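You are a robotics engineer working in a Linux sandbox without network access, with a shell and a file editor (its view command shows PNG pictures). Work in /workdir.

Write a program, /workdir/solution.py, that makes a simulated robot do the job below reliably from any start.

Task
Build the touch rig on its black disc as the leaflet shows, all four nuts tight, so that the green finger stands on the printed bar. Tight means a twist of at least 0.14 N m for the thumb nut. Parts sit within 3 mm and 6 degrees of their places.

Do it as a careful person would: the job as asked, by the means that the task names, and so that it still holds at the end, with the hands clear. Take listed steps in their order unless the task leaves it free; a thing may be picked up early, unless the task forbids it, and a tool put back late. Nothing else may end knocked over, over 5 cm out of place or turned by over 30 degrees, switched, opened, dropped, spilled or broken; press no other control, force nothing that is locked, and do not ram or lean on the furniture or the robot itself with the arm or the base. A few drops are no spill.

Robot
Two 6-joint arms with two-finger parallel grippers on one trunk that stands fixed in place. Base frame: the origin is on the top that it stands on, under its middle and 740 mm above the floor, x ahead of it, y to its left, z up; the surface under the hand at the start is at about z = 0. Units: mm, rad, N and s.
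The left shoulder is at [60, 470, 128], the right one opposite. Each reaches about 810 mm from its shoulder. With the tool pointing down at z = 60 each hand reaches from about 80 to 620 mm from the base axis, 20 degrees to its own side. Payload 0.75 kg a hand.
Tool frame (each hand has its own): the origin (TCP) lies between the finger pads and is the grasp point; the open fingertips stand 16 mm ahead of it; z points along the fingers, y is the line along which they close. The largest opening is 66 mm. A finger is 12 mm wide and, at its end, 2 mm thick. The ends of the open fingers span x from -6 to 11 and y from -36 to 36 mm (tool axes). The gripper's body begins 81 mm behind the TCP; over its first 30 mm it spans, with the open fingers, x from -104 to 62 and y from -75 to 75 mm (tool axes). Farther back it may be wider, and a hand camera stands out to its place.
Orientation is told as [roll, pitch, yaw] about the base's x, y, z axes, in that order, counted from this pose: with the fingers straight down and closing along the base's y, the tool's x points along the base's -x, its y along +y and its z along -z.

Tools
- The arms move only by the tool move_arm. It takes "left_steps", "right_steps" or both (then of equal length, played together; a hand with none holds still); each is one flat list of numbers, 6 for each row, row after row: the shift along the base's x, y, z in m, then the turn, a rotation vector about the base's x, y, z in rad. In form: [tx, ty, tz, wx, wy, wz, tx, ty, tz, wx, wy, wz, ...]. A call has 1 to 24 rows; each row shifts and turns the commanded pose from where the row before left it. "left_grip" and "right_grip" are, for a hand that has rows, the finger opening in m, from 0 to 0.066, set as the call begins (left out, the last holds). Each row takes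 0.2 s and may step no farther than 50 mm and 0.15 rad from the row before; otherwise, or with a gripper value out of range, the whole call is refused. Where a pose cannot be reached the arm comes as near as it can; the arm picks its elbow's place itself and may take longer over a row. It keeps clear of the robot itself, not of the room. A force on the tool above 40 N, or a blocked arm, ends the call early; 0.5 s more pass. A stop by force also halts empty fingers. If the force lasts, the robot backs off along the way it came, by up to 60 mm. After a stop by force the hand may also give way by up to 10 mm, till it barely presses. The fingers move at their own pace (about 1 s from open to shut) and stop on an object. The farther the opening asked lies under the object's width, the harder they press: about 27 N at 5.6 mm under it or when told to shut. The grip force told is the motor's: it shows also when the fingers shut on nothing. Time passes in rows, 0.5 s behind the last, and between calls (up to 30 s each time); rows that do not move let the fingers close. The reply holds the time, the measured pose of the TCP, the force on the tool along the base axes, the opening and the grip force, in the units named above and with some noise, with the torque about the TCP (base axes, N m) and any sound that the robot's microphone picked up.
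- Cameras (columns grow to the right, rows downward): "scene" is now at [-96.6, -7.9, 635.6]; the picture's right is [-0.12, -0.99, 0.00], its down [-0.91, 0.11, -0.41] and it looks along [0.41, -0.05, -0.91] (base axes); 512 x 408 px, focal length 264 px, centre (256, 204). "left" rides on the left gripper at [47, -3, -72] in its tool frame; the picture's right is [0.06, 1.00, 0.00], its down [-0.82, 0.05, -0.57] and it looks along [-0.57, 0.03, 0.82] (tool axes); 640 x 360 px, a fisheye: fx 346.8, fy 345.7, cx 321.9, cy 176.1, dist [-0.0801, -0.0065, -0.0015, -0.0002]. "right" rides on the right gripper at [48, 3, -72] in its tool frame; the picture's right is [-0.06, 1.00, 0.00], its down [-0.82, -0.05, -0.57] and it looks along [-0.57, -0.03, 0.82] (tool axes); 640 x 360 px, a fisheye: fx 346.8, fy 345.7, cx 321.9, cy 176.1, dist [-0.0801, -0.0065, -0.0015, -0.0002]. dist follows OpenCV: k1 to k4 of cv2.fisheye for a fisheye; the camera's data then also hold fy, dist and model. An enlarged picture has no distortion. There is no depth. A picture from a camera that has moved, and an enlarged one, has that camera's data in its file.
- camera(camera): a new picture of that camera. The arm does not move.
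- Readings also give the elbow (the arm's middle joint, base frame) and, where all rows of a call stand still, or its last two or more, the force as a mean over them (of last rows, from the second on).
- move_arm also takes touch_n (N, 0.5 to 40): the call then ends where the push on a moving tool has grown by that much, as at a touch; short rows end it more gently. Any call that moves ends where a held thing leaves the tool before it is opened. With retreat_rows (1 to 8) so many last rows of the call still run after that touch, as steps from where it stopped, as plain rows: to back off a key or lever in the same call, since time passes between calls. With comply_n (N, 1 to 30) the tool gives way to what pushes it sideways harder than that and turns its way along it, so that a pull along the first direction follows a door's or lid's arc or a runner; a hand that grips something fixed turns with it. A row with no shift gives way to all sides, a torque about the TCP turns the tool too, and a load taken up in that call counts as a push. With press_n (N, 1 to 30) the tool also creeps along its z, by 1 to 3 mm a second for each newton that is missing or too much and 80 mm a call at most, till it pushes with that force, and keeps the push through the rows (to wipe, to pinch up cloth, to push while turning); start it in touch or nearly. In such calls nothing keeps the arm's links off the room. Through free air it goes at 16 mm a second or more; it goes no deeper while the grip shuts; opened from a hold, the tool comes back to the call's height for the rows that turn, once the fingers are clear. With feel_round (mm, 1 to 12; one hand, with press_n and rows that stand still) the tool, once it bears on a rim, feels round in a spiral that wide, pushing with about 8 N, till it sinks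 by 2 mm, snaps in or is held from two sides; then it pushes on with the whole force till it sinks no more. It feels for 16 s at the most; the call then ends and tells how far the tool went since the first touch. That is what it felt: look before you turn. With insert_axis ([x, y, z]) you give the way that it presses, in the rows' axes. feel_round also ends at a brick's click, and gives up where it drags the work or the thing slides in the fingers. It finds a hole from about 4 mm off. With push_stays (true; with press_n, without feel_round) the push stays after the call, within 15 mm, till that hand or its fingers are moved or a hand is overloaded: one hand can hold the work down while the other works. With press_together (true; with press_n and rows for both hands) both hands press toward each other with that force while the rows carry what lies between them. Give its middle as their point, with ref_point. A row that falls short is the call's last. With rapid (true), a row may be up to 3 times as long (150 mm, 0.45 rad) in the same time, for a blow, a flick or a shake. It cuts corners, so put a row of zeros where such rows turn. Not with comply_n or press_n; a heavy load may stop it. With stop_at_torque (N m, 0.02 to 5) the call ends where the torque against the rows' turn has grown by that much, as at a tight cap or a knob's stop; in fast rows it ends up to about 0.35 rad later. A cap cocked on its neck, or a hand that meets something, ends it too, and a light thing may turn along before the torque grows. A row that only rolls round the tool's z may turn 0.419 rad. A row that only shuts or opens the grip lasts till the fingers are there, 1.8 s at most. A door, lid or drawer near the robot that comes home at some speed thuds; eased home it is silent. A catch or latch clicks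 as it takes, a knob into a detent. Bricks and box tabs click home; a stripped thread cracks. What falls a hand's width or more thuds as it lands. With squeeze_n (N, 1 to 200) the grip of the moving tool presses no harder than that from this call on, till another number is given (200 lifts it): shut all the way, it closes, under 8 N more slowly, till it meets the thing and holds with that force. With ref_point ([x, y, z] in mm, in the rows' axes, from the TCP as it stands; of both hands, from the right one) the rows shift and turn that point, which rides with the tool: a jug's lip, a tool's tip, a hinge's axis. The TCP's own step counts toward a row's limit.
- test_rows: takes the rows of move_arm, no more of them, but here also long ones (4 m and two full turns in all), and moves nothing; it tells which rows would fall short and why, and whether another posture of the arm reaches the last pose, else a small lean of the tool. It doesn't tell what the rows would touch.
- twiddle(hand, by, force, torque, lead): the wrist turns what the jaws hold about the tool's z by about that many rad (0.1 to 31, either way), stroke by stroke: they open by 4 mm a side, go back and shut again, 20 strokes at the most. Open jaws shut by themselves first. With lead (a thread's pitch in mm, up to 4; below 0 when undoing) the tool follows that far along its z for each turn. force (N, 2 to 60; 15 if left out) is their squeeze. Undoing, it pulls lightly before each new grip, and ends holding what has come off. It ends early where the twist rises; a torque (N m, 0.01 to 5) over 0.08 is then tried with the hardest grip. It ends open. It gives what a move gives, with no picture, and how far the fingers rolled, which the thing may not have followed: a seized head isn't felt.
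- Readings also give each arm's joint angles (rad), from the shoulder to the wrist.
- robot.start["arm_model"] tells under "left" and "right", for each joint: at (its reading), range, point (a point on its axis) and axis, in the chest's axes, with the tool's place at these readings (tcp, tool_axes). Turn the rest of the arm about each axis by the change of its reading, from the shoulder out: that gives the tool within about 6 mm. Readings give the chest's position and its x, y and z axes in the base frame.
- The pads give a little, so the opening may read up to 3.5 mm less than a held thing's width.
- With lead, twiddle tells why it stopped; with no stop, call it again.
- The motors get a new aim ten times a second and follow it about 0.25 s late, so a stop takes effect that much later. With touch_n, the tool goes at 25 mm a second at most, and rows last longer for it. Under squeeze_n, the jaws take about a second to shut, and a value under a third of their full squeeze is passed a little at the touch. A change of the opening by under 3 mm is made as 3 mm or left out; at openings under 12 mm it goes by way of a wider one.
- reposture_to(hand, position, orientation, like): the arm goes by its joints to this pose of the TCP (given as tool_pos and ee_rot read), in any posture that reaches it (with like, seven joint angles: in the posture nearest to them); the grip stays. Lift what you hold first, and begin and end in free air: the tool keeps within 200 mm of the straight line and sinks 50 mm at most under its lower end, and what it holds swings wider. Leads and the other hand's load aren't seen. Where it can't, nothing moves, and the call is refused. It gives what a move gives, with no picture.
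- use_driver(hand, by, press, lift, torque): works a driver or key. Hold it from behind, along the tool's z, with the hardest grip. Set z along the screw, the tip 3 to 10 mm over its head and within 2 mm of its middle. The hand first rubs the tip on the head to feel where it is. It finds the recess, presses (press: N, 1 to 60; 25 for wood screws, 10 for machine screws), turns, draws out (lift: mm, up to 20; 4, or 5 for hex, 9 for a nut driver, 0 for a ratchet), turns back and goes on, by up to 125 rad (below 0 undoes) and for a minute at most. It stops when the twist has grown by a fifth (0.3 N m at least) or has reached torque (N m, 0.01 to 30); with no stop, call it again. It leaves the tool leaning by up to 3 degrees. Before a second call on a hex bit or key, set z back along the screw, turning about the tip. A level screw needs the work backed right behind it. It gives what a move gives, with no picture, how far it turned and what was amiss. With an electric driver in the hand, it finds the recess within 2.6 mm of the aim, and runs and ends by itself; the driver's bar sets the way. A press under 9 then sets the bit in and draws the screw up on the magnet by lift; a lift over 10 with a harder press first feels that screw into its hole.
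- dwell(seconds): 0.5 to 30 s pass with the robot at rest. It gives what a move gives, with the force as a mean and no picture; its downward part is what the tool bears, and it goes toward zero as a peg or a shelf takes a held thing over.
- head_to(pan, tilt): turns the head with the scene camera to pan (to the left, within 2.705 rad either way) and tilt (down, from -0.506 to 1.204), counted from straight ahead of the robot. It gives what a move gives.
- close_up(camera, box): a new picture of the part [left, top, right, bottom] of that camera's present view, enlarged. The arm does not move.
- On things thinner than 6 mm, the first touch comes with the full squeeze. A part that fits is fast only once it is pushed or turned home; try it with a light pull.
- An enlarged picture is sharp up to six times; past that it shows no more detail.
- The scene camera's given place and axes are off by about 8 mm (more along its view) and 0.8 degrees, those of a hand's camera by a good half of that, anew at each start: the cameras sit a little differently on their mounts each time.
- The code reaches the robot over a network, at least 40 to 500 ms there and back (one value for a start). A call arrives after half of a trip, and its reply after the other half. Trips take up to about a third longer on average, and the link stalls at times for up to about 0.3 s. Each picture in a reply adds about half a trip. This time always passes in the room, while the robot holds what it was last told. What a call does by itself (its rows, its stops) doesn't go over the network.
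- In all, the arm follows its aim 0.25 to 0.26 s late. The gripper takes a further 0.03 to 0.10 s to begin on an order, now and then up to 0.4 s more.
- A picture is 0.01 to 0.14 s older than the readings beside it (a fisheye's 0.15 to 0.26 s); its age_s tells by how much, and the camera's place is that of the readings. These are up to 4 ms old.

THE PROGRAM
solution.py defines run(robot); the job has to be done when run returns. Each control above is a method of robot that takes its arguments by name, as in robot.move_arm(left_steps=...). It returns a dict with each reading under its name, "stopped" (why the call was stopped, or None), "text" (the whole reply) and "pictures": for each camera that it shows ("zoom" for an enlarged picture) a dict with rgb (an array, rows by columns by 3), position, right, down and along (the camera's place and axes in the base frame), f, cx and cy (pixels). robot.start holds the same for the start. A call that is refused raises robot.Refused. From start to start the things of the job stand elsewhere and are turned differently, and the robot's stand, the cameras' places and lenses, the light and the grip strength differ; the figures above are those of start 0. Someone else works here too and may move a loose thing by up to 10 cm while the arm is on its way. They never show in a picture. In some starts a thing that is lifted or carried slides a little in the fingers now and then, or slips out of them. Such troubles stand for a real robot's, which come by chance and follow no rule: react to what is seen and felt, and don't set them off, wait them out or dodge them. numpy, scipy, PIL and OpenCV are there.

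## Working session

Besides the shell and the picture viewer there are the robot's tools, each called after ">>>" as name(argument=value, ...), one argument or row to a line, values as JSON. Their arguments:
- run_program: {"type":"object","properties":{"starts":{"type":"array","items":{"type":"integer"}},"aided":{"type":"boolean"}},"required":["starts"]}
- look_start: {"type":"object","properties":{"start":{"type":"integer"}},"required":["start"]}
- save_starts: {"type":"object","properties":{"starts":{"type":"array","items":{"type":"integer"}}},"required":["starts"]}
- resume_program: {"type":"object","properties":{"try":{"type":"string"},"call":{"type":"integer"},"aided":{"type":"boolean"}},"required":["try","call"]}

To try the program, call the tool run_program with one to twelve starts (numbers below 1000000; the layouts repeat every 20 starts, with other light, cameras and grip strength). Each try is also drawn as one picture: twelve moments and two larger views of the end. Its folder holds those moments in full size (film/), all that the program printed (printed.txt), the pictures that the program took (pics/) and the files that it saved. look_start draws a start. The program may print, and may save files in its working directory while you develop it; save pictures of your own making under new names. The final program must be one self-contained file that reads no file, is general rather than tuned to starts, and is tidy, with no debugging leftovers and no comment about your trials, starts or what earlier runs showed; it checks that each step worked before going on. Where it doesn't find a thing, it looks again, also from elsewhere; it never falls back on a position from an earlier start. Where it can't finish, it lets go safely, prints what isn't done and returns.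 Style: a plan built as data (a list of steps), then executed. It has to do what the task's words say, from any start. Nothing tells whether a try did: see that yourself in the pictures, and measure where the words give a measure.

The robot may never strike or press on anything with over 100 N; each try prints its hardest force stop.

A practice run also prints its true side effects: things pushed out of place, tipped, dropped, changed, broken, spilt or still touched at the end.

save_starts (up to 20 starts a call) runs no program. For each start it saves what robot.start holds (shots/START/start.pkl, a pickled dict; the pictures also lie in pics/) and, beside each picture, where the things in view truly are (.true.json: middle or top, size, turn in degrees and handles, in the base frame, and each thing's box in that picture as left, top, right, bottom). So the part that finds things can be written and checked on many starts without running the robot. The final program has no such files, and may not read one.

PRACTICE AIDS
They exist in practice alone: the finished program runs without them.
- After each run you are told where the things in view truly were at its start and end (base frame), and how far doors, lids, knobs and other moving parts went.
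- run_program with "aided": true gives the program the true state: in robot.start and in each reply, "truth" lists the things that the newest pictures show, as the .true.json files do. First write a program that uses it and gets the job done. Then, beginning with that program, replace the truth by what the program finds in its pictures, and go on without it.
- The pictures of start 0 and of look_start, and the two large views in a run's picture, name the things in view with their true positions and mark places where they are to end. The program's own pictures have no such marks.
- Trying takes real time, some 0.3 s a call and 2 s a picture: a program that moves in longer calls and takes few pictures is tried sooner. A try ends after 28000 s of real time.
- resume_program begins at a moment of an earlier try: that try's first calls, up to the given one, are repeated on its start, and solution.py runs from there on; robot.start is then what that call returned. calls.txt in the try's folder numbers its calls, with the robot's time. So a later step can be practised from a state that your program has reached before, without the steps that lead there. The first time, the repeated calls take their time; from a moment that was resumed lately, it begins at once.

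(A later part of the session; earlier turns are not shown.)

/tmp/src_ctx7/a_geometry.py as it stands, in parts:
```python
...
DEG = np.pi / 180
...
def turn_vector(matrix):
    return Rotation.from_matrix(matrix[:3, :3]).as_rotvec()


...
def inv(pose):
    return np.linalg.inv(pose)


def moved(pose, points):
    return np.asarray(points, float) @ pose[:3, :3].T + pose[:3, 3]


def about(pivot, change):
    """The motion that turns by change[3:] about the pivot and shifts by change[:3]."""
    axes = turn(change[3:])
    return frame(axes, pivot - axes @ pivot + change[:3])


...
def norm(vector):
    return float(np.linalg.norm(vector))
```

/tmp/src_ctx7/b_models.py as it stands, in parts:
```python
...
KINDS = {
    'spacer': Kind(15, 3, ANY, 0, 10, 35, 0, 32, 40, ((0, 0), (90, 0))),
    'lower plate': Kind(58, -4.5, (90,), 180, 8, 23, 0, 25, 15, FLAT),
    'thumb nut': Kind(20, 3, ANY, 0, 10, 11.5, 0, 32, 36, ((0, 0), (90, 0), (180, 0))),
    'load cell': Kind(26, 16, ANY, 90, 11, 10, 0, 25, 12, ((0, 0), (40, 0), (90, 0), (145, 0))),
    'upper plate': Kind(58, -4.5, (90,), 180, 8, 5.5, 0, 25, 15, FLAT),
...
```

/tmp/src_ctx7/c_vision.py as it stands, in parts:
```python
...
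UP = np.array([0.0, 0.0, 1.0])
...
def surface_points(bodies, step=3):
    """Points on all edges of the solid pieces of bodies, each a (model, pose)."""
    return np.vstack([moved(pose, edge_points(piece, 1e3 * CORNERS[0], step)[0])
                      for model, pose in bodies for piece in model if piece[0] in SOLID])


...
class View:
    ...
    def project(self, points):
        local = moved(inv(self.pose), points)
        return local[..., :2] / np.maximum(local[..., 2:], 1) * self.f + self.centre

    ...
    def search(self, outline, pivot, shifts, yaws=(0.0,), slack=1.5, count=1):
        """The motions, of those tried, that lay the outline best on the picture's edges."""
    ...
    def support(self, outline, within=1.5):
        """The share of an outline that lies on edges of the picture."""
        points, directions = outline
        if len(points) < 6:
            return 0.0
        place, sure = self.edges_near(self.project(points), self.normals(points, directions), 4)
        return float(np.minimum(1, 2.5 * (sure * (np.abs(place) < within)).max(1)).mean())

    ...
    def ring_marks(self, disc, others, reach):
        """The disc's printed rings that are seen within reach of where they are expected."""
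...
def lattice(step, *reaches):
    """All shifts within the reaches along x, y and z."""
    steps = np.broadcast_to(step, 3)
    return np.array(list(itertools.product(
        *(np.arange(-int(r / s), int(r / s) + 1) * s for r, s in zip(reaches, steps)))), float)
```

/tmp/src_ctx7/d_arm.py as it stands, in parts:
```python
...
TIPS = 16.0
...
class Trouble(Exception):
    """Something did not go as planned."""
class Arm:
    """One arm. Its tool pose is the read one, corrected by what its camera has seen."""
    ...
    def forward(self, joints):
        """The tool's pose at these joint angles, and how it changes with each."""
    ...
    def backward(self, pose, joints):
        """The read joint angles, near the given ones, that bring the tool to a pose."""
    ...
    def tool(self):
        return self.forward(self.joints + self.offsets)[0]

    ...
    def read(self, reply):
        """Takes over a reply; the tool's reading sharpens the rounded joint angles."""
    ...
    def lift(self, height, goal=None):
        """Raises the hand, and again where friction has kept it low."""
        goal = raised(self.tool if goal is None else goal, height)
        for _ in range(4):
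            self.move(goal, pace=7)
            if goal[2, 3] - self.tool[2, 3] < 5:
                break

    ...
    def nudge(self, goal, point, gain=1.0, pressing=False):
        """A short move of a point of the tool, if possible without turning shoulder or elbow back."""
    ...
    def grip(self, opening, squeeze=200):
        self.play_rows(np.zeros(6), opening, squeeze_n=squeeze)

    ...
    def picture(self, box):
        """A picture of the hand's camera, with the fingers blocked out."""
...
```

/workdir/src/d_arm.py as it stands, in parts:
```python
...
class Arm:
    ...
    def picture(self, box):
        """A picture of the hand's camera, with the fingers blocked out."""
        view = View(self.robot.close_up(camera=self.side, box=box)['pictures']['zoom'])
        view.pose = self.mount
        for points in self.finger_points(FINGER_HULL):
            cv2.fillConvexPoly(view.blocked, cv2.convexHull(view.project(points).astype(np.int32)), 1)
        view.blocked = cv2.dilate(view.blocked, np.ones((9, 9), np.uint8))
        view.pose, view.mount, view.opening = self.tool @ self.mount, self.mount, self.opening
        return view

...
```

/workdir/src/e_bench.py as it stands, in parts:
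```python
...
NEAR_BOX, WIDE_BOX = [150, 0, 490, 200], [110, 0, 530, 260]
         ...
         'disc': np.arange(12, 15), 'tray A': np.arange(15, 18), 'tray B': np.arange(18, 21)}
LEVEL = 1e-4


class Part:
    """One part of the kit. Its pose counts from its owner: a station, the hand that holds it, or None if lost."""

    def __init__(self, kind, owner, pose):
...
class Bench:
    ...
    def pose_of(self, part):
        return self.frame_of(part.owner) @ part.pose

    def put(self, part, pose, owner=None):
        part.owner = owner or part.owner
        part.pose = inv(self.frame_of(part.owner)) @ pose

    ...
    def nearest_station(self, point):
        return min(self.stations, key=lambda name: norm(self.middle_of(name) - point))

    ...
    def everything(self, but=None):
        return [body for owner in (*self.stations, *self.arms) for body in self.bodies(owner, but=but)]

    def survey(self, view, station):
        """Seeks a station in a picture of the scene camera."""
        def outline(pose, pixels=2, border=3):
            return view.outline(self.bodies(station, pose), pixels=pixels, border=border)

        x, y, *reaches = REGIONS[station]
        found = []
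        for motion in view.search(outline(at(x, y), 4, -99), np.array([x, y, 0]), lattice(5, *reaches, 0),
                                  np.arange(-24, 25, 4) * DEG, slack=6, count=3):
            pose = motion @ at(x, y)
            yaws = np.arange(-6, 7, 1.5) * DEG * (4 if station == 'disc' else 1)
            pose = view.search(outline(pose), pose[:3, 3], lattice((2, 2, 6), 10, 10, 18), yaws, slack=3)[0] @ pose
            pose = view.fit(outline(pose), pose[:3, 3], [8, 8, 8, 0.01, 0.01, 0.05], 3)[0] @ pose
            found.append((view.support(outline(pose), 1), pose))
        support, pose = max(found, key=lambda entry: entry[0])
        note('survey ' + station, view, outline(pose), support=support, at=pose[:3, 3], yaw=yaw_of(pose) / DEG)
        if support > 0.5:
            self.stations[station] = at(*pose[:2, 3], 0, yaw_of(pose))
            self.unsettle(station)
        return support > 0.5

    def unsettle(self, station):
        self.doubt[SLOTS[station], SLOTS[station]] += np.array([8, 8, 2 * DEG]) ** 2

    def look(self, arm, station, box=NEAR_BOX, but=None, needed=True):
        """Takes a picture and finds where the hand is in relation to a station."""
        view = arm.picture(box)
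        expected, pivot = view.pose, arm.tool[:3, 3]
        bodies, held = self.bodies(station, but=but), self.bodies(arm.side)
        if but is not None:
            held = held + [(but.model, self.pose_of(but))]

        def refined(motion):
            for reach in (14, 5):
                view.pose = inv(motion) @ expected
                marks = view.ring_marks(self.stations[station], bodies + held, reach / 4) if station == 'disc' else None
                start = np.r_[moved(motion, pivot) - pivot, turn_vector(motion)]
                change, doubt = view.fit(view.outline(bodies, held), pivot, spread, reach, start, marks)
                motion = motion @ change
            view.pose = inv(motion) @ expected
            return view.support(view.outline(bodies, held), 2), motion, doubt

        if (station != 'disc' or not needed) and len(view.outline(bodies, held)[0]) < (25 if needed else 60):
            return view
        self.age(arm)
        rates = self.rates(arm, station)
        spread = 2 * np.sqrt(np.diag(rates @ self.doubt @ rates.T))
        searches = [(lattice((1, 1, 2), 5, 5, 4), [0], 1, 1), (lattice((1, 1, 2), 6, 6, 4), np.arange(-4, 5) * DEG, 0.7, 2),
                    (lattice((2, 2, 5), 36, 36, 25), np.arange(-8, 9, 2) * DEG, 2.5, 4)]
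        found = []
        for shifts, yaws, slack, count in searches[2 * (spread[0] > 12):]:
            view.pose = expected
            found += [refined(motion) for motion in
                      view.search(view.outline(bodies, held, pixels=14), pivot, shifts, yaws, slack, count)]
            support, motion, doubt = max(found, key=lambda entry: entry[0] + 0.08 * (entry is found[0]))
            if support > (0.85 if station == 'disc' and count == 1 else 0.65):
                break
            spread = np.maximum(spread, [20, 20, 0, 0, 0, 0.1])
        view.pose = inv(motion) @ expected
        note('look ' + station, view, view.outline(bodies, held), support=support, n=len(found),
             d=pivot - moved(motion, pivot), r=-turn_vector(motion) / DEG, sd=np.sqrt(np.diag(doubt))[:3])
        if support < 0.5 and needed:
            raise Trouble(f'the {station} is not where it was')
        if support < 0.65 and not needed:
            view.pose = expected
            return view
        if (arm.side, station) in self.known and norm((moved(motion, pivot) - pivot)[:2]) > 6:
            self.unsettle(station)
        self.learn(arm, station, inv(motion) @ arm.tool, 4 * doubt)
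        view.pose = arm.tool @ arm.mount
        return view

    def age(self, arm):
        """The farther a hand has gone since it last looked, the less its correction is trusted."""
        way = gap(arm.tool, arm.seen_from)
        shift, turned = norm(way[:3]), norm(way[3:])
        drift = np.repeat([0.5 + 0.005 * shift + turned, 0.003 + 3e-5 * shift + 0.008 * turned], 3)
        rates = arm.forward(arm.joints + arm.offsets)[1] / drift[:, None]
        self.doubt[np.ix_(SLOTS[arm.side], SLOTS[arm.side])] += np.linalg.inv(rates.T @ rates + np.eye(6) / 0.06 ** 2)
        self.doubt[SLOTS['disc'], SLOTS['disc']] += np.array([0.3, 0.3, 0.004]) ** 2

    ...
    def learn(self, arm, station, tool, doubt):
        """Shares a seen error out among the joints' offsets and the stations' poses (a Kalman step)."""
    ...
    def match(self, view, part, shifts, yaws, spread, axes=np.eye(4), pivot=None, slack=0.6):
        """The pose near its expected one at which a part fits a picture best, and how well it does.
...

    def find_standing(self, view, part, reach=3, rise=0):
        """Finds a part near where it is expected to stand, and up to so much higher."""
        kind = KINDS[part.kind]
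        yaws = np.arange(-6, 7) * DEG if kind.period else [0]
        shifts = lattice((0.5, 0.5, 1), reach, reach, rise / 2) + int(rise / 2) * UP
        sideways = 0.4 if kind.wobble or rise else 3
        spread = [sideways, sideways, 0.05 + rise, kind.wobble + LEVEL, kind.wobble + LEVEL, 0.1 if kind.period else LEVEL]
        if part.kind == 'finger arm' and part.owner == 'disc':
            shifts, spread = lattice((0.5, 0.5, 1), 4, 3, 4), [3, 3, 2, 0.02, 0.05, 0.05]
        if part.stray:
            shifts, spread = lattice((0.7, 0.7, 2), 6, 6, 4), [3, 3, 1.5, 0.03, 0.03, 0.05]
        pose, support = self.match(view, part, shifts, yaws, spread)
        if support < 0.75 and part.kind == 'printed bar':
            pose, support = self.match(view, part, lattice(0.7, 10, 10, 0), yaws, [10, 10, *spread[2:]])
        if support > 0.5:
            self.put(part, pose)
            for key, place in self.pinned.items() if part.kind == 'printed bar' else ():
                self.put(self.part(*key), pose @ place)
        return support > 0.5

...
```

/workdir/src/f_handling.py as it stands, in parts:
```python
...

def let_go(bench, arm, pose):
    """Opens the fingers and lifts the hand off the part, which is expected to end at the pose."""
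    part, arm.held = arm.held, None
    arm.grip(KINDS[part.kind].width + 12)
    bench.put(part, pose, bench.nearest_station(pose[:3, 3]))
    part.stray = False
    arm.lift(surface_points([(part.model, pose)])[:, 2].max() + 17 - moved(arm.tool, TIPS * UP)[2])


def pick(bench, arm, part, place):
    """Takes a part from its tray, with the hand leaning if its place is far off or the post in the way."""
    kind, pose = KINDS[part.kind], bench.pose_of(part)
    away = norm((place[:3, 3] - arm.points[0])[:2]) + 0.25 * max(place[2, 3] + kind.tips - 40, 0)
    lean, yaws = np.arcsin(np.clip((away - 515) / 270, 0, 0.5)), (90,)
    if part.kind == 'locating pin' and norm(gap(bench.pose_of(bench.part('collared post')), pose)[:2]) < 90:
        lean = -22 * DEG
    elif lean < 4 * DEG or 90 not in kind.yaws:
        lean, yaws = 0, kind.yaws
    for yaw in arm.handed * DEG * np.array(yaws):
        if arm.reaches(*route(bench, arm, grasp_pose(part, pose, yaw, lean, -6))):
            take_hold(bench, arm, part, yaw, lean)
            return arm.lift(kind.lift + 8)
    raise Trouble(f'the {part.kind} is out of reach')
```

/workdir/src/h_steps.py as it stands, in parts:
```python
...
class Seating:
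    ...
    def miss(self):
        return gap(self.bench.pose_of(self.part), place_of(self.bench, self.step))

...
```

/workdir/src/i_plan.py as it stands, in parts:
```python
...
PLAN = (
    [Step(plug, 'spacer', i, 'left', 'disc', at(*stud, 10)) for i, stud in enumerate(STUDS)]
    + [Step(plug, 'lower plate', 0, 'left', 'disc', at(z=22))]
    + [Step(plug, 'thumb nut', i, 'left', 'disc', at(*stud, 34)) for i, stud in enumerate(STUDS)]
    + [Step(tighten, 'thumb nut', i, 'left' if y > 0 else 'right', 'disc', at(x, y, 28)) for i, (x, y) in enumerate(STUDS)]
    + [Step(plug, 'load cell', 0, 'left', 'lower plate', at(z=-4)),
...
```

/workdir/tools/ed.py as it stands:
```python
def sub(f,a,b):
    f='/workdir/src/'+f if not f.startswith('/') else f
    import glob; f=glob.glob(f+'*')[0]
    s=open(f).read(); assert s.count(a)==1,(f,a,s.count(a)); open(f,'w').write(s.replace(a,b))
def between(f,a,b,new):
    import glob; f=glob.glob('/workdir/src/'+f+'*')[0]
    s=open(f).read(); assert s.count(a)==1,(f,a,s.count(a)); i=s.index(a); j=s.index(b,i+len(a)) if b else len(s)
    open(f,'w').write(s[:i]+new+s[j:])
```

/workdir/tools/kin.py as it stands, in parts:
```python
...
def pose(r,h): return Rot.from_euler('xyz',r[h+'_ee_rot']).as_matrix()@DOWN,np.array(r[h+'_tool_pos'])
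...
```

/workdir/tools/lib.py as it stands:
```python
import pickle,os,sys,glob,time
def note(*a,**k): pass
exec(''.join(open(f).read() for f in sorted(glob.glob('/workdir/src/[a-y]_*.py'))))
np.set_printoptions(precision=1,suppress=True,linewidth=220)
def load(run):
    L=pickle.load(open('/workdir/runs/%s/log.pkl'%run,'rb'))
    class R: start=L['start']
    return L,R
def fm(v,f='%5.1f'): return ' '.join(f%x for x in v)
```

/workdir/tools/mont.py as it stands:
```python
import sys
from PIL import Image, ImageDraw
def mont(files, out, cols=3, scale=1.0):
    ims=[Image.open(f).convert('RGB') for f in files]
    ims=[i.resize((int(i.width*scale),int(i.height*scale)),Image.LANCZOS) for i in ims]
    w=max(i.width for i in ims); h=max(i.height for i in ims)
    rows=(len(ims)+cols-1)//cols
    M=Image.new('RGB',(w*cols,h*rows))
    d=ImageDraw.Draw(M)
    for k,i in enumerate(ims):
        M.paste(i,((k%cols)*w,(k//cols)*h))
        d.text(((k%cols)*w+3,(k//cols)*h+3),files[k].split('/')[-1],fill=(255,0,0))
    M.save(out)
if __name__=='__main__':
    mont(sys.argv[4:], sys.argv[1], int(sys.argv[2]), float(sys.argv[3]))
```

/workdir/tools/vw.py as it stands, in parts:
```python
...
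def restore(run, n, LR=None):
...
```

```bash
cd /workdir && grep -n "support=0.38" runs/032_start28/notes.txt | cut -c1-150; python3 tools/mont.py /tmp/m.png 2 0.85 runs/032_start28/o0585.jpg runs/032_start28/o0601.jpg runs/032_start28/o0720.jpg runs/032_start28/o0$(grep "support=0.38" runs/032_start28/notes.txt | head -1 | cut -d' ' -f1).jpg; for d in runs/032_*; do echo -n "$d "; grep "look disc" $d/notes.txt | sed 's/.*support=\([0-9.]*\).*/\1/' | sort -n | awk '{a[NR]=$1} END{print a[1],a[int(NR*.05)],a[int(NR*.25)],a[int(NR/2)]}'; done; cat tools/mv.py; python3 tools/mv.py 032_start51 left 196 206
```

```text
266:293 542s look disc support=0.38 n=7 d=[2.97 -0.16 2.39] r=[0.06 0.89 0.17] sd=[0.22 0.19 0.15]
runs/032_start24 0.66 0.76 0.89 0.95
runs/032_start26 0.75 0.86 0.91 0.96
runs/032_start28 0.38 0.49 0.65 0.73
runs/032_start30 0.72 0.84 0.89 0.94
runs/032_start51 0.62 0.75 0.82 0.86
runs/032_start52 0.63 0.79 0.89 0.95
runs/032_start53 0.71 0.77 0.89 0.93
runs/032_start54 0.70 0.75 0.82 0.89
runs/032_start55 0.67 0.82 0.89 0.94
runs/032_start57 0.75 0.82 0.89 0.93
runs/032_start58 0.69 0.75 0.84 0.87
runs/032_start59 0.74 0.77 0.85 0.90
exec(open('/workdir/tools/lib.py').read())
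L,R=load(sys.argv[1]); h=sys.argv[2]; a=Arm(R,h); C=a.tool.copy(); lo,hi=int(sys.argv[3]),int(sys.argv[4])
for c in L['calls']:
    if c[0] not in('move_arm','twiddle'): continue
    q0=a.joints; T0=a.tool; a.read(c[3]); rows=np.reshape(c[2].get(h+'_steps',[]),(-1,6))
    for r in rows: C=about(C[:3,3],r*np.repeat([1000,1],3))@C
    if lo<=c[1]<=hi and (len(rows) or c[0]=='twiddle'):
        qc=a.backward(C,a.joints); J=a.forward(a.joints)[1]; tau=J.T@np.r_[a.force/1000,c[3][h+'_ft_torque']]
        print('%3d %2d'%(c[1],len(rows)),'cmd',fm(rows.sum(0)[:3]*1000,'%6.1f'),'got',fm(gap(a.tool,T0)[:3],'%6.1f'),'| dq',fm((a.joints-q0)[[0,1,2,4]]*1e3,'%4.0f'),'| lead',fm((qc-a.joints)[[0,1,2,4]]*1e3,'%4.0f'),'| tau',fm(tau[[0,1,2,4]]))
197  2 cmd    0.0    0.0    0.0 got    0.3    2.7  -11.6 | dq  -17   -4   49  -61 | lead   33   30  -59   49 | tau   2.4  -4.1  -1.2   0.5
199  1 cmd    0.0    0.0    0.0 got    3.7    2.6   -5.3 | dq   -7   10   -0    4 | lead   40   19  -59   45 | tau   1.3  -2.6  -2.0  -0.6
200  6 cmd    3.4   -0.0   38.3 got    0.6    7.4    9.1 | dq   -5   -0  -33   87 | lead   40  -26  -81   51 | tau   1.7   6.7   4.8   0.5
201  5 cmd   -0.8   -6.3   20.7 got    1.0    0.1    2.6 | dq    1   -1   -7   11 | lead   44  -54  -93   43 | tau   1.5   8.2   2.1  -2.0
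202  5 cmd   -0.3   -7.1   18.1 got    0.5   -4.8    3.1 | dq   -0   -1   -8  -10 | lead   45  -78  -98   40 | tau   1.0  10.7   2.5  -2.6
203  4 cmd   -0.7    1.4   12.3 got   -0.5   -0.6   -0.0 | dq    1   -0    1   -4 | lead   45 -103  -97   49 | tau  -0.0   2.1  -0.1  -0.8
204  1 cmd    0.0    0.0    0.0 got   -0.1    0.2   -0.5 | dq    0    1    1   -0 | lead   44 -104  -97   49 | tau   0.7   2.7   1.3  -0.1
205  8 cmd    0.8   -1.4   64.5 got    0.5   -0.8   48.9 | dq   -0  -36 -108  159 | lead   45  -90 -167   70 | tau   0.3   4.0   2.5  -0.1
206  3 cmd   -0.8    3.5    1.8 got    0.3    0.2    6.6 | dq   -0  -18    7   -6 | lead   46  -93 -147   62 | tau   0.3   1.0  -2.5  -2.5
```

View /tmp/m.png

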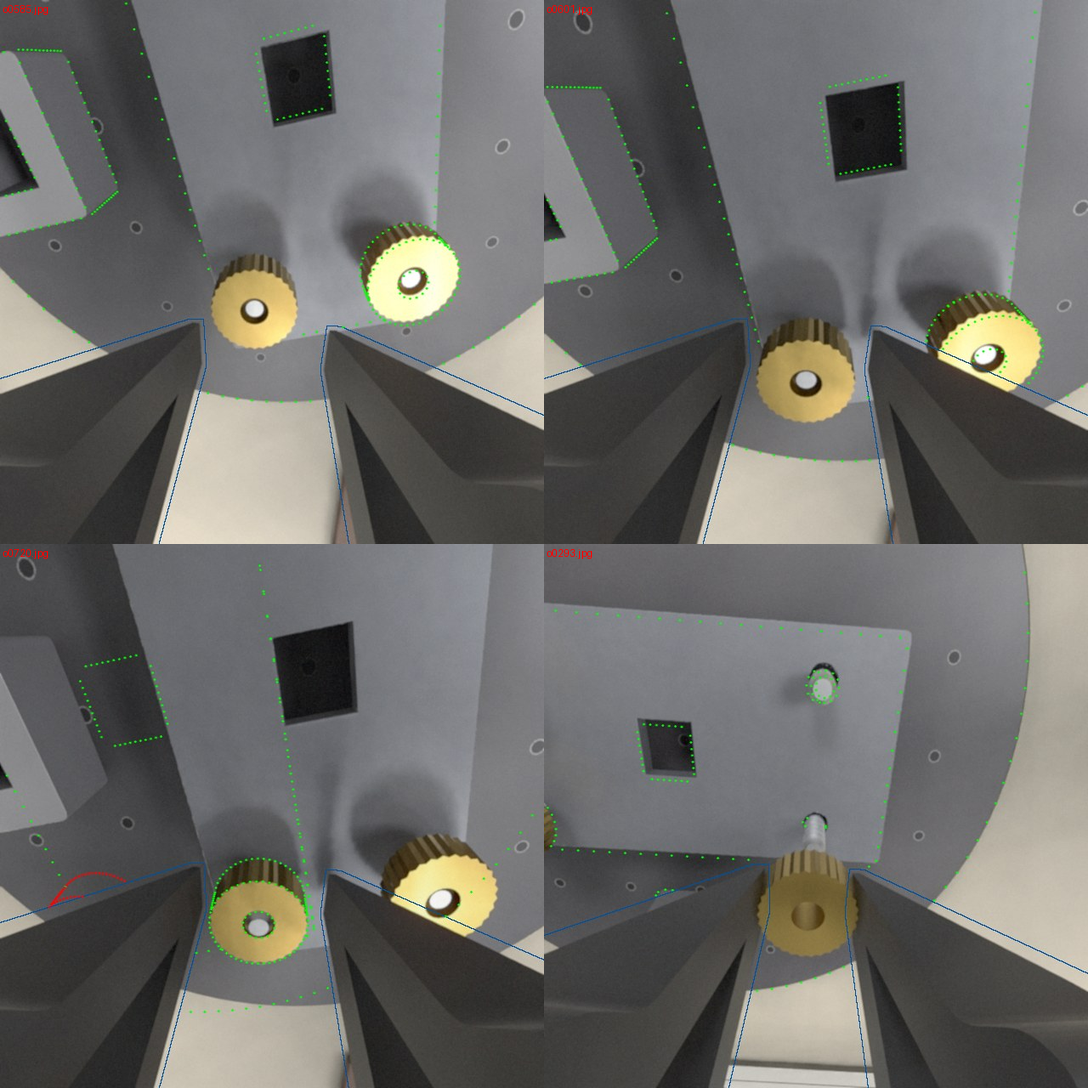

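```bash
cd /workdir && cat > tools/jump.py <<'EOF'
exec(open('/workdir/tools/lib.py').read())
import re
for d in sorted(glob.glob('/workdir/runs/%s*'%sys.argv[1])):
    L,R=load(os.path.basename(d)); arms={s:Arm(R,s) for s in('left','right')}; out=[]; felt=-99
    ends=[(v[0],k) for k,v in L['states'].items()]; fmax=[]
    for c in L['calls']:
        if c[0]!='move_arm': continue
        h='left' if 'left_steps' in c[2] else 'right'; a=arms[h]; T0=a.tool; w0=a.opening; F0=a.force; a.read(c[3])
        st=min([k for n,k in ends if n>=c[1]],default=99)
        if 'feel_round' in c[2]: felt=c[1]
        rows=np.reshape(c[2][h+'_steps'],(-1,6))
        fmax.append((norm(a.force),c[1],st,a.force))
        if len(rows)==1 and not rows.any() and a.opening>w0+3 and not 9<=st<=12:
            j=(inv(T0)@a.tool)[:3,3]
            if norm(j)>2.2: out.append('%d/s%d%s[%s]'%(c[1],st,'F'*(c[1]-felt<4),fm(j,'%.0f')))
    print(d[-7:],*out,'| maxF',*['%d/s%d[%s]'%(f[1],f[2],fm(f[3],'%.0f')) for f in sorted(fmax,key=lambda f:-f[0])[:3]])
EOF
python3 tools/jump.py 032; python3 - <<'EOF'
exec(open('/workdir/tools/lib.py').read())
L,R=load('032_start51')
for c in L['calls']:
    if c[0]=='move_arm' and 195<=c[1]<=206: print(c[1],c[3]['left_tool_pos'],c[3]['left_ee_rot'],c[3]['left_force'],c[3]['left_gripper_width'],c[3]['left_grip_force'],{k:v for k,v in c[3].items() if not k.startswith(('left','right','chest','head','truth','time')) and v})
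EOF
```

```text
start24 93/s1[1 0 4] 220/s4[1 -0 2] | maxF 265/s6[4 -24 -1] 992/s20[-7 -20 -10] 1116/s23[4 21 5]
start26 38/s0[-0 -3 1] 73/s1[-0 -3 -0] 172/s4[-3 1 2] 219/s6[1 -0 2] 244/s7[-0 0 3] 952/s23[-0 0 4] | maxF 798/s20[-8 -22 -11] 752/s18[6 24 3] 754/s18[6 24 2]
start28 54/s0[0 -4 1] 167/s3F[-5 0 -0] 204/s4F[1 0 5] | maxF 671/s99[12 -32 8] 670/s99[11 -32 8] 655/s99[11 -32 9]
start30 923/s20F[2 -1 3] | maxF 940/s21[-0 -2 32] 941/s21[-3 -2 28] 191/s5[7 -26 1]
start51 51/s0[1 4 0] 84/s1[-1 0 2] 199/s4F[3 3 5] 277/s6F[5 3 1] 764/s16[0 -0 4] 936/s22[1 -0 3] 980/s23[1 0 3] | maxF 202/s4[1 -14 -23] 889/s21[-3 2 27] 207/s4[-5 23 -8]
start52 301/s7[0 -2 2] 732/s14[2 0 2] | maxF 966/s21[-3 0 24] 231/s5[8 -22 -1] 228/s5[6 -22 -0]
start53 243/s5[2 -1 3] 289/s6[0 0 4] 955/s20[0 1 2] | maxF 969/s21[-0 5 28] 923/s20[-9 -22 -11] 924/s20[10 23 4]
start54 44/s0F[2 4 0] 120/s2[1 2 2] 224/s5F[9 6 3] | maxF 881/s20[12 25 5] 884/s20[12 24 5] 880/s20[-10 -22 -11]
start55 82/s1F[1 3 -0] 729/s13[2 -0 2] | maxF 238/s5[9 -24 -1] 196/s4[7 -24 -1] 59/s1[6 -24 0]
start57 42/s0[-1 -1 2] 81/s1[-1 1 1] 191/s4[1 0 3] 264/s6[1 0 3] | maxF 44/s0[8 -24 -0] 240/s5[7 -23 1] 795/s20[-10 -20 -10]
start58 81/s1F[0 2 -0] 187/s4[-1 -0 3] 221/s5F[4 6 4] 307/s8[1 1 2] | maxF 205/s5[6 -24 -0] 8/s0[7 -23 6] 656/s13[7 -24 -1]
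start59 208/s4F[4 5 2] 240/s5[2 -0 3] 266/s6[-0 2 4] | maxF 88/s1[4 -23 0] 858/s18[5 22 2] 856/s18[4 22 2]
195 [165.4, -23.1, 44.6] [0.051, -0.023, -1.664] [-0.8, -2.7, 7.2] 57.7 28.0 {}
197 [165.7, -20.3, 33.1] [0.019, -0.05, -1.661] [-6.0, 3.7, 8.4] 57.7 28.2 {'the left tool went since the first touch': [0.4, 2.3, -1.3]}
199 [169.4, -17.7, 27.8] [0.018, -0.035, -1.665] [-2.3, -2.4, 4.3] 65.9 0.0 {}
200 [170.0, -10.3, 36.9] [0.0, 0.015, -1.66] [-4.5, 4.1, -13.6] 65.9 0.1 {}
201 [171.1, -10.3, 39.5] [0.007, 0.021, -1.665] [-0.7, -10.3, -18.4] 65.9 0.1 {}
202 [171.6, -15.0, 42.6] [0.011, 0.0, -1.666] [1.4, -14.5, -23.3] 65.9 0.0 {}
203 [171.1, -15.7, 42.6] [0.01, -0.003, -1.657] [1.2, -5.2, -4.7] 65.9 0.1 {'stopped': 'stopped in row 4 (left hand): the arm was blocked (hand on something outside); the commanded pose is now the measured one', 'stops so far': 1, 'stopped in row 4 (left hand)': 'the arm was blocked (hand on something outside); the commanded pose is now the measured one'}
204 [171.0, -15.5, 42.0] [0.01, -0.003, -1.657] [-1.0, -1.5, -5.2] 65.9 0.0 {'stops so far': 1}
205 [171.5, -16.3, 91.0] [0.007, 0.014, -1.653] [-0.8, 1.3, -8.6] 65.9 0.0 {'stops so far': 1}
206 [171.8, -16.1, 97.6] [0.012, -0.002, -1.647] [2.3, -12.5, -2.6] 65.9 0.1 {'stops so far': 1}
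```

```bash
cd /workdir && cat > /tmp/k.py <<'EOF'
exec(open('/workdir/tools/lib.py').read())
np.set_printoptions(precision=2)
for run in ('032_start51','032_start54','032_start26','032_start59'):
  L,R=load(run)
  for h in ('left','right'):
    a=Arm(R,h); C=a.tool.copy(); X=[];Y=[];last=None; M=[]; tau=None
    for c in L['calls']:
        if c[0]=='close_up' and tau is not None and c[2]['camera']==h:
            s=pickle.loads(c[4])['arms'][h]; M.append(np.r_[s['aim']-s['joints'],tau])
        if c[0]!='move_arm' or h+'_steps' not in c[2]: continue
        q0=a.joints; a.read(c[3]); rows=np.reshape(c[2][h+'_steps'],(-1,6))
        for r in rows: C=about(C[:3,3],r*np.repeat([1000,1],3))@C
        qc=a.backward(C,a.joints); tau=a.forward(a.joints)[1].T@np.r_[a.force/1000,c[3][h+'_ft_torque']]; lead=qc-a.joints
        if last is not None and np.abs(a.joints-q0).max()<0.06 and 'press_n' not in c[2] and not c[3]['stopped']: X.append(lead-last[0]); Y.append(tau-last[1])
        last=lead,tau
    X=np.array(X);Y=np.array(Y);M=np.array(M)
    K=(X*Y).sum(0)/(X*X).sum(0); print(run[-2:],h,'K',K,'corr',np.array([np.corrcoef(X[:,j],Y[:,j])[0,1] for j in range(6)]))
    E=(M[:,6:]/K-M[:,:6])*1000; print('     tau/K - mylead: median',np.median(E,0)[:3],'mad',np.median(np.abs(E-np.median(E,0)),0)[:3]*1.5)
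EOF
python3 /tmp/k.py
```

```text
51 left K [ -70.49  -51.96 -124.04   -5.97   35.65   -2.97] corr [-0.38 -0.32 -0.47 -0.09  0.15 -0.31]
     tau/K - mylead: median [-1.36 18.19  9.65] mad [ 3.51 30.51 13.73]
51 right K [ -36.61  -61.48 -205.05  -14.85   13.4    -3.28] corr [-0.17 -0.42 -0.5  -0.22  0.06 -0.32]
     tau/K - mylead: median [ 0.99 -1.4   0.2 ] mad [ 8.03 19.39  3.91]
54 left K [-103.7   -43.61 -140.5   -16.64   59.35   -3.29] corr [-0.48 -0.25 -0.53 -0.27  0.23 -0.32]
     tau/K - mylead: median [ 0.08 22.62  7.04] mad [ 2.63 25.03  9.2 ]
54 right K [ -56.19  -80.34 -276.66   -7.75   48.64   -1.16] corr [-0.25 -0.43 -0.6  -0.12  0.16 -0.1 ]
     tau/K - mylead: median [ 0.47 -0.45 -0.42] mad [ 5.17 13.16  4.49]
26 left K [ -51.62  -79.29 -190.16   -8.35  -19.73   -3.87] corr [-0.2  -0.44 -0.4  -0.12 -0.08 -0.38]
     tau/K - mylead: median [-1.51  3.85  1.  ] mad [ 5.84 13.51  4.98]
26 right K [ -16.2   -57.96 -305.49   -7.05   89.21   -3.63] corr [-0.06 -0.27 -0.73 -0.09  0.28 -0.36]
     tau/K - mylead: median [-5.96  6.35 -0.34] mad [19.53 21.67  3.61]
59 left K [ -60.53  -64.92 -192.29  -13.86    9.5    -2.88] corr [-0.25 -0.34 -0.47 -0.18  0.03 -0.28]
     tau/K - mylead: median [-0.42  9.06  1.71] mad [ 5.9  15.2   6.44]
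59 right K [ -39.75 -103.76 -270.76  -19.31   34.26   -3.43] corr [-0.18 -0.56 -0.65 -0.31  0.13 -0.32]
     tau/K - mylead: median [ 0.83 -3.06 -0.68] mad [ 7.77 11.6   3.31]
```

```bash
cd /workdir && cat > /tmp/e2.py <<'EOF'
exec(open('/workdir/tools/ed.py').read())
between('f_',"def let_go(","def pick(",'''def let_go(bench, arm, pose):
    """Opens the fingers and lifts the hand straight off the part, which is expected to end at the pose."""
    part, arm.held, centred = arm.held, None, arm.tool
    arm.grip(KINDS[part.kind].width + 12)
    bench.put(part, pose, bench.nearest_station(pose[:3, 3]))
    part.stray = False
    for _ in range(3):
        if norm(arm.miss(centred, TIPS * UP)[:2]) > 2.5:
            arm.nudge(centred, TIPS * UP)
    arm.lift(surface_points([(part.model, pose)])[:, 2].max() + 17 - moved(centred, TIPS * UP)[2], centred)


''')
between('e_',"    def look(self","    def age(self",'''    def look(self, arm, station, box=NEAR_BOX, but=None, needed=True):
        """Takes a picture and finds where the hand is in relation to a station."""
        view = arm.picture(box)
        expected, pivot = view.pose, arm.tool[:3, 3]
        bodies, held = self.bodies(station, but=but), self.bodies(arm.side)
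        if but is not None:
            held = held + [(but.model, self.pose_of(but))]

        def refined(motion):
            for reach in (14, 5):
                view.pose = inv(motion) @ expected
                marks = view.ring_marks(self.stations[station], bodies + held, reach / 4) if station == 'disc' else None
                start = np.r_[moved(motion, pivot) - pivot, turn_vector(motion)]
                change, doubt = view.fit(view.outline(bodies, held), pivot, spread, reach, start, marks)
                motion = motion @ change
            view.pose = inv(motion) @ expected
            rings = (np.linalg.norm(view.project(marks[0]) - marks[1], axis=1) < 1.5).sum() if marks else 0
            return Fit(view.support(view.outline(bodies, held), 2), rings, motion, doubt)

        if (station != 'disc' or not needed) and len(view.outline(bodies, held)[0]) < (25 if needed else 60):
            return view
        self.age(arm)
        rates = self.rates(arm, station)
        spread = 2 * np.sqrt(np.diag(rates @ self.doubt @ rates.T))
        fits = []
        for shifts, yaws, slack, count in SEARCHES[2 * (spread[0] > 12):]:
            view.pose = expected
            fits += [refined(motion) for motion in
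                     view.search(view.outline(bodies, held, pixels=14), pivot, shifts, yaws, slack, count)]
            fit = max(fits, key=lambda fit: fit.support + 0.04 * min(fit.rings, 6) + 0.08 * (fit is fits[0]))
            if fit.rings > 4 or fit.support > (0.85 if station == 'disc' and count == 1 else 0.65):
                break
            spread = np.maximum(spread, [20, 20, 0, 0, 0, 0.1])
        view.pose = inv(fit.motion) @ expected
        if fit.rings > 2 and fit.support < 0.85:
            self.follow(view, but)
            bodies = self.bodies(station, but=but)
            fit = refined(fit.motion)
        note('look ' + station, view, view.outline(bodies, held), support=fit.support, n=len(fits), rings=fit.rings,
             d=pivot - moved(fit.motion, pivot), r=-turn_vector(fit.motion) / DEG)
        if fit.support < 0.5 and needed:
            raise Trouble(f'the {station} is not where it was')
        if fit.support < 0.65 and not needed:
            view.pose = expected
            return view
        if (arm.side, station) in self.known and norm((moved(fit.motion, pivot) - pivot)[:2]) > 6:
            self.unsettle(station)
        self.learn(arm, station, inv(fit.motion) @ arm.tool, 4 * fit.doubt)
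        view.pose = arm.tool @ arm.mount
        return view

    def follow(self, view, but):
        """Finds anew those parts of the rig that have shifted within their play."""
        for part in self.parts:
            if part.owner == 'disc' and part is not but:
                outline = view.outline([(part.model, self.pose_of(part))], self.everything(but=part))
                if len(outline[0]) > 30 and view.support(outline, 2) < 0.65:
                    self.find_standing(view, part, reach=2.5, least=0.8)

''')
sub('e_',"LEVEL = 1e-4\n","""LEVEL = 1e-4
SEARCHES = [(lattice((1, 1, 2), 5, 5, 4), [0], 1, 1),
            (lattice((1, 1, 2), 6, 6, 4), np.arange(-4, 5) * DEG, 0.7, 2),
            (lattice((2, 2, 5), 36, 36, 25), np.arange(-8, 9, 2) * DEG, 2.5, 4)]
Fit = namedtuple('Fit', 'support rings motion doubt')
""")
sub('e_',"def find_standing(self, view, part, reach=3, rise=0):","def find_standing(self, view, part, reach=3, rise=0, least=0.5):")
sub('e_',"""        if support > 0.5:
            self.put(part, pose)
            for key, place in self.pinned.items() if part.kind == 'printed bar' else ():
                self.put(self.part(*key), pose @ place)
        return support > 0.5""","""        if support > least:
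            self.put(part, pose)
            for key, place in self.pinned.items() if part.kind == 'printed bar' else ():
                self.put(self.part(*key), pose @ place)
        return support > least""")
EOF
python3 /tmp/e2.py && cat > tools/relook.py <<'EOF'
# replay the disc looks of a run with the present code: relook.py RUN maxsupport [stride]
exec(open('/workdir/tools/vw.py').read())
import re
LOG=[]
def note(tag,view=None,outline=None,**v): LOG.append((tag,v))
for run in sys.argv[1].split(','):
  LR=load(run); step=None; k=0
  lines=open('/workdir/runs/%s/notes.txt'%run).read().split('\n')
  for i,l in enumerate(lines):
    m=re.match(r'\d+ \d+s STEP (\d+)',l)
    if m: step=PLAN[int(m[1])]; si=m[1]
    m=re.match(r'(\d+) \d+s look disc support=([\d.]+) n=(\d).* d=(\[.*?\])',l)
    if not m or float(m[2])>float(sys.argv[2]): continue
    k+=1
    if k%int(sys.argv[3] if len(sys.argv)>3 else 1): continue
    b,c,pic=restore(run,int(m[1]),LR); arm=b.arms[c[2]['camera']]; part=b.part(step.kind,step.number)
    but=part if part.owner=='disc' and c[2]['box']==NEAR_BOX else b.part('finger arm') if step.on=='finger arm' else None
    LOG.clear()
    try: b.look(arm,'disc',c[2]['box'],but)
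    except Trouble as e: pass
    v=LOG[-1][1]
    print(run[-2:],m[1],'s'+si,m[2],m[4],'->','%.2f n%d rings %d'%(v['support'],v['n'],v['rings']),v['d'],*['| %s %.2f %s'%(t[6:],w['support'],w['d']) for t,w in LOG[:-1]],flush=True)
EOF
python3 tools/relook.py 032_start28 0.7 2
```

```text
28 239 s5 0.59 [-0.34 -0.04 0.13] -> 0.92 n7 rings 4 [-0.3 -0.   0.1] | lower plate 1.00 [-1.7  0.9 -0. ]
28 258 s6 0.67 [-0.00 -0.54 0.33] -> 0.99 n1 rings 7 [ 0.  -0.5  0.3] | lower plate 1.00 [-1.7  0.9  0. ]
28 273 s6 0.65 [-0.16 0.61 -0.55] -> 1.00 n1 rings 6 [-0.2  0.6 -0.6] | lower plate 1.00 [-1.7  1.   0. ]
28 279 s6 0.65 [-0.46 -0.05 0.51] -> 0.98 n1 rings 8 [-0.4 -0.1  0.5] | lower plate 1.00 [-1.7  1.   0. ]
28 303 s7 0.67 [0.37 0.78 0.14] -> 0.64 n3 rings 4 [0.3 0.8 0.1] | lower plate 0.69 [-0.3  0.1  0. ]
28 314 s7 0.65 [0.63 -0.30 0.43] -> 0.64 n1 rings 5 [ 0.4 -0.4  0.5] | lower plate 0.72 [-0.4  0.2  0. ]
28 482 s9 0.62 [-0.17 -0.18 0.11] -> 0.86 n1 rings 6 [-0.1 -0.3  0.1] | lower plate 0.91 [-1.1  1.3 -0. ]
28 494 s10 0.65 [0.05 -0.03 0.17] -> 0.97 n7 rings 4 [ 0.  -0.   0.2] | lower plate 1.00 [-1.2  1.3 -0. ]
28 509 s10 0.65 [0.44 -0.01 0.01] -> 0.98 n7 rings 5 [ 0.4 -0.  -0. ] | lower plate 1.00 [-1.2  1.3 -0. ]
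28 525 s10 0.70 [-0.20 0.03 -0.19] -> 0.97 n1 rings 6 [-0.2  0.  -0.2] | lower plate 1.00 [-1.2  1.3 -0. ]
28 539 s10 0.70 [0.22 -0.07 0.11] -> 0.96 n1 rings 5 [ 0.2 -0.1  0.1] | lower plate 1.00 [-1.2  1.3 -0. ]
28 577 s10 0.57 [-0.61 -0.50 0.08] -> 0.91 n1 rings 7 [-0.6 -0.5  0.1] | lower plate 0.94 [-1.   1.2 -0. ]
28 594 s11 0.70 [0.51 0.77 0.22] -> 0.89 n1 rings 9 [0.5 0.8 0.2] | lower plate 1.00 [-1.1  1.2 -0. ]
28 611 s11 0.65 [0.48 0.32 0.06] -> 0.87 n1 rings 10 [0.5 0.3 0.1] | lower plate 1.00 [-1.1  1.2 -0. ]
28 628 s11 0.70 [0.16 0.44 -0.16] -> 0.89 n1 rings 10 [ 0.2  0.4 -0.1] | lower plate 1.00 [-1.1  1.2 -0. ]
28 644 s11 0.67 [0.49 0.18 0.20] -> 0.87 n1 rings 10 [0.5 0.2 0.2] | lower plate 1.00 [-1.1  1.2 -0. ]
28 660 s11 0.65 [0.10 0.56 -0.05] -> 0.87 n1 rings 9 [ 0.1  0.6 -0. ] | lower plate 1.00 [-1.1  1.2 -0. ]
28 676 s11 0.64 [-0.26 0.25 -0.19] -> 0.88 n1 rings 9 [-0.3  0.2 -0.2] | lower plate 1.00 [-1.1  1.2 -0. ]
28 692 s11 0.52 [1.31 -1.50 -0.35] -> 0.89 n7 rings 3 [ 1.3 -1.5 -0.3] | lower plate 1.00 [-1.   1.2  0. ] | thumb nut 0.89 [ 0.6 -0.8 -0. ]
28 708 s11 0.64 [-0.62 1.60 -0.40] -> 0.87 n1 rings 8 [-0.6  1.6 -0.4] | lower plate 1.00 [-1.1  1.2 -0. ]
28 720 s11 0.54 [-35.2 -2.38 2.81] -> 0.88 n7 rings 4 [ 0.1  0.  -0.2] | lower plate 1.00 [-1.1  1.1  0. ] | thumb nut 0.84 [ 0.5 -1.  -0. ]
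28 739 s11 0.58 [-35.2 -3.3 3.8] -> 0.87 n7 rings 4 [-0.  -0.1  0.2] | lower plate 1.00 [-1.1  1.2  0. ] | thumb nut 0.88 [ 0.4 -0.8 -0. ]
```

```bash
cd /workdir && (python3 tools/relook.py 030_start30,032_start51,032_start54 0.8 2 > /tmp/r1.txt & python3 tools/relook.py 032_start24,032_start52,032_start58,032_start59 0.8 2 > /tmp/r2.txt; wait); cat /tmp/r1.txt /tmp/r2.txt | wc -l; python3 - <<'EOF'
import re,numpy as np
for l in open('/tmp/r1.txt').read().split('\n')+open('/tmp/r2.txt').read().split('\n'):
    v=re.findall(r'\[(.*?)\]',l)
    if len(v)>1 and (np.abs(np.fromstring(v[0],sep=' ')-np.fromstring(v[1],sep=' ')).max()>0.4 or len(v)>2): print(l[:190])
EOF
python3 tools/mont.py /tmp/m.png 2 0.8 runs/032_start28/o0303.jpg runs/032_start28/o0314.jpg
```

```text
55
30 620 s12 0.75 [2.02 1.60 0.43] -> 1.00 n3 rings 8 [0.1 0.6 0.3]
30 652 s12 0.69 [2.50 1.16 0.26] -> 1.00 n3 rings 8 [ 0.2 -0.1  0.3]
51 302 s7 0.80 [-0.20 -0.20 0.38] -> 0.98 n3 rings 4 [ 0.3 -0.   0.1] | lower plate 0.99 [ 0.1  0.4 -0. ]
51 500 s11 0.77 [0.42 0.13 0.08] -> 0.89 n3 rings 4 [0.4 0.1 0.1] | lower plate 0.93 [ 0.2  0.4 -0. ]
51 544 s11 0.75 [-0.03 -0.29 -0.27] -> 0.88 n3 rings 3 [-0.  -0.3 -0.3] | lower plate 0.92 [ 0.2  0.3 -0. ]
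51 557 s11 0.75 [0.08 0.06 0.19] -> 0.85 n3 rings 4 [0.1 0.1 0.2] | lower plate 0.94 [ 0.2  0.3 -0. ]
51 575 s11 0.80 [0.59 0.99 0.03] -> 0.93 n1 rings 8 [0.6 1.  0. ] | lower plate 0.96 [ 0.2  0.6 -0. ]
51 982 s23 0.78 [0.04 -0.55 -0.12] -> 0.90 n1 rings 9 [ 0.  -0.5 -0.1] | collared post 0.87 [-0.   0.1  0. ]
54 316 s7 0.73 [0.03 0.05 0.18] -> 0.97 n3 rings 4 [0.1 0.1 0.2] | lower plate 0.99 [ 0.   0.5 -0. ]
54 432 s10 0.80 [-0.16 0.01 0.40] -> 0.97 n3 rings 4 [-0.1  0.   0.4] | lower plate 1.00 [0.1 0.6 0. ]
54 447 s10 0.79 [-0.00 0.27 0.01] -> 0.95 n3 rings 4 [ 0.1  0.3 -0. ] | lower plate 1.00 [0.1 0.6 0. ]
54 459 s10 0.80 [-0.33 0.73 -0.02] -> 0.97 n1 rings 5 [-0.3  0.8 -0. ] | lower plate 1.00 [0.1 0.6 0. ]
54 487 s10 0.75 [0.25 0.06 -0.04] -> 0.95 n1 rings 5 [ 0.3  0.1 -0.1] | lower plate 1.00 [0.1 0.6 0. ]
54 504 s11 0.72 [1.86 1.72 0.30] -> 0.91 n1 rings 6 [1.9 1.7 0.3] | lower plate 1.00 [ 0.5  0.4 -0. ]
54 580 s11 0.77 [0.49 -0.14 0.15] -> 0.93 n1 rings 7 [ 0.5 -0.2  0.1] | lower plate 1.00 [ 0.5  0.4 -0. ]
54 600 s11 0.71 [-0.64 0.71 -0.74] -> 0.93 n3 rings 4 [-0.6  0.8 -0.7] | lower plate 1.00 [ 0.2  0.4 -0. ]
54 964 s23 0.78 [-1.45 -1.10 2.22] -> 0.91 n1 rings 10 [-1.4 -1.1  2.2] | collared post 0.86 [-0.  -0.1  0. ]
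54 981 s23 0.75 [-0.12 0.05 -0.52] -> 0.89 n1 rings 9 [-0.1  0.  -0.5] | collared post 0.87 [ 0.  -0.1  0. ]
24 995 s20 0.77 [-0.08 -0.04 0.02] -> 0.93 n1 rings 5 [-0.1  0.5 -0.2] | printed bar 0.99 [-0.2 -0.1  0. ]
24 1008 s20 0.75 [-0.20 0.27 0.17] -> 0.94 n1 rings 6 [-0.1  0.6  0.1] | printed bar 1.00 [-0.3 -0.1 -0. ]
24 1026 s20 0.66 [0.22 0.12 0.18] -> 0.85 n3 rings 5 [0.2 0.6 0.1] | printed bar 1.00 [-0.2 -0.1  0. ]
24 1112 s23 0.77 [-3.6 -0.39 -0.72] -> 0.84 n1 rings 10 [-3.6 -0.3 -0.7] | collared post 0.92 [-0.  -0.1  0. ]
24 1127 s23 0.69 [-0.33 -1.46 0.30] -> 0.76 n1 rings 9 [-0.3 -1.5  0.3] | locating pin 0.98 [-0.2 -0.7 -0. ]
52 841 s17 0.70 [0.18 0.14 -0.05] -> 0.89 n1 rings 8 [ 0.1  0.1 -0.1] | printed bar 1.00 [0.2 0.1 0. ]
52 873 s18 0.63 [-0.11 0.16 -0.00] -> 0.84 n1 rings 8 [ 0.7  0.1 -0.2] | printed bar 0.88 [ 0.1 -0.5 -0. ]
58 817 s17 0.74 [0.25 -0.27 -0.29] -> 0.94 n1 rings 8 [ 0.2 -0.3 -0.3] | printed bar 1.00 [-0.2 -0.  -0. ]
58 1027 s23 0.75 [-0.13 0.33 0.47] -> 0.88 n1 rings 9 [-0.1  0.3  0.5] | collared post 0.90 [ 0.  -0.2  0. ]
59 496 s11 0.74 [-0.32 -0.05 0.16] -> 0.91 n1 rings 5 [-0.3 -0.   0.1] | lower plate 0.99 [0.4 0.1 0. ]
59 514 s11 0.78 [0.05 -0.00 0.12] -> 0.87 n1 rings 5 [0.  0.  0.1] | thumb nut 0.94 [-0.5  0.1 -0. ]
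59 557 s11 0.77 [-0.53 0.55 -0.13] -> 0.97 n3 rings 4 [-0.5  0.6 -0.2] | lower plate 0.99 [0.4 0.1 0. ]
59 1029 s23 0.75 [-0.50 0.44 0.32] -> 0.75 n1 rings 11 [-0.5  0.4  0.3] | collared post 0.70 [-0.1  0.4  0. ]
```

View /tmp/m.png

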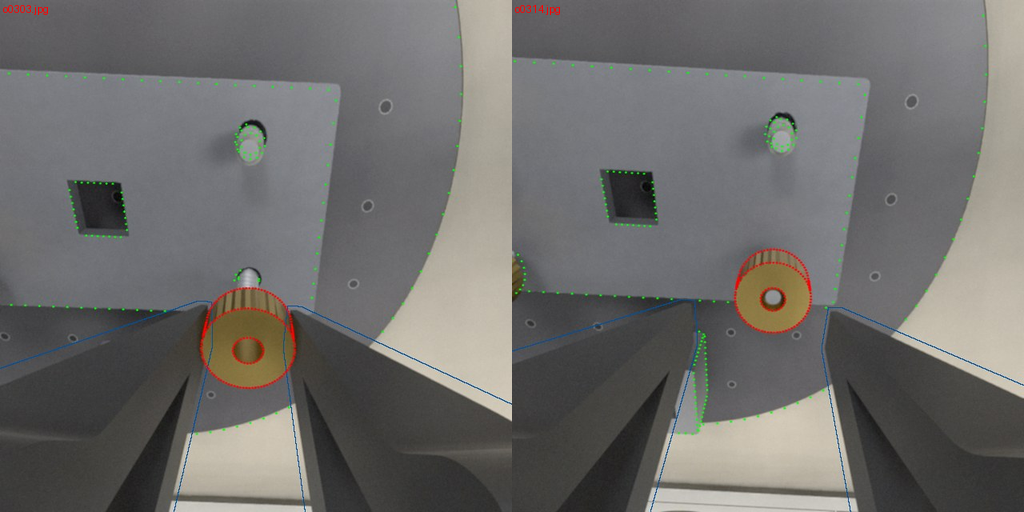

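```bash
cd /workdir && python3 - <<'EOF'
exec(open('/workdir/tools/ed.py').read())
sub('e_',"""            if fit.rings > 4 or fit.support > (0.85 if station == 'disc' and count == 1 else 0.65):""",
"""            if fit.support > (0.5 if fit.rings > 4 else 0.85 if station == 'disc' and count == 1 else 0.65):""")
EOF
python3 tools/build.py final && python3 -m pyflakes solution.py 2>&1 | head; grep -c "" solution.py; grep -n "note(\|truth" solution.py; awk 'length>120{print FILENAME":"FNR": "length}' solution.py
```

```text
python3.13: No module named pyflakes
1753
solution.py:470: 125
solution.py:935: 123
solution.py:953: 125
solution.py:956: 125
solution.py:1281: 129
solution.py:1291: 124
solution.py:1600: 121
solution.py:1663: 123
```

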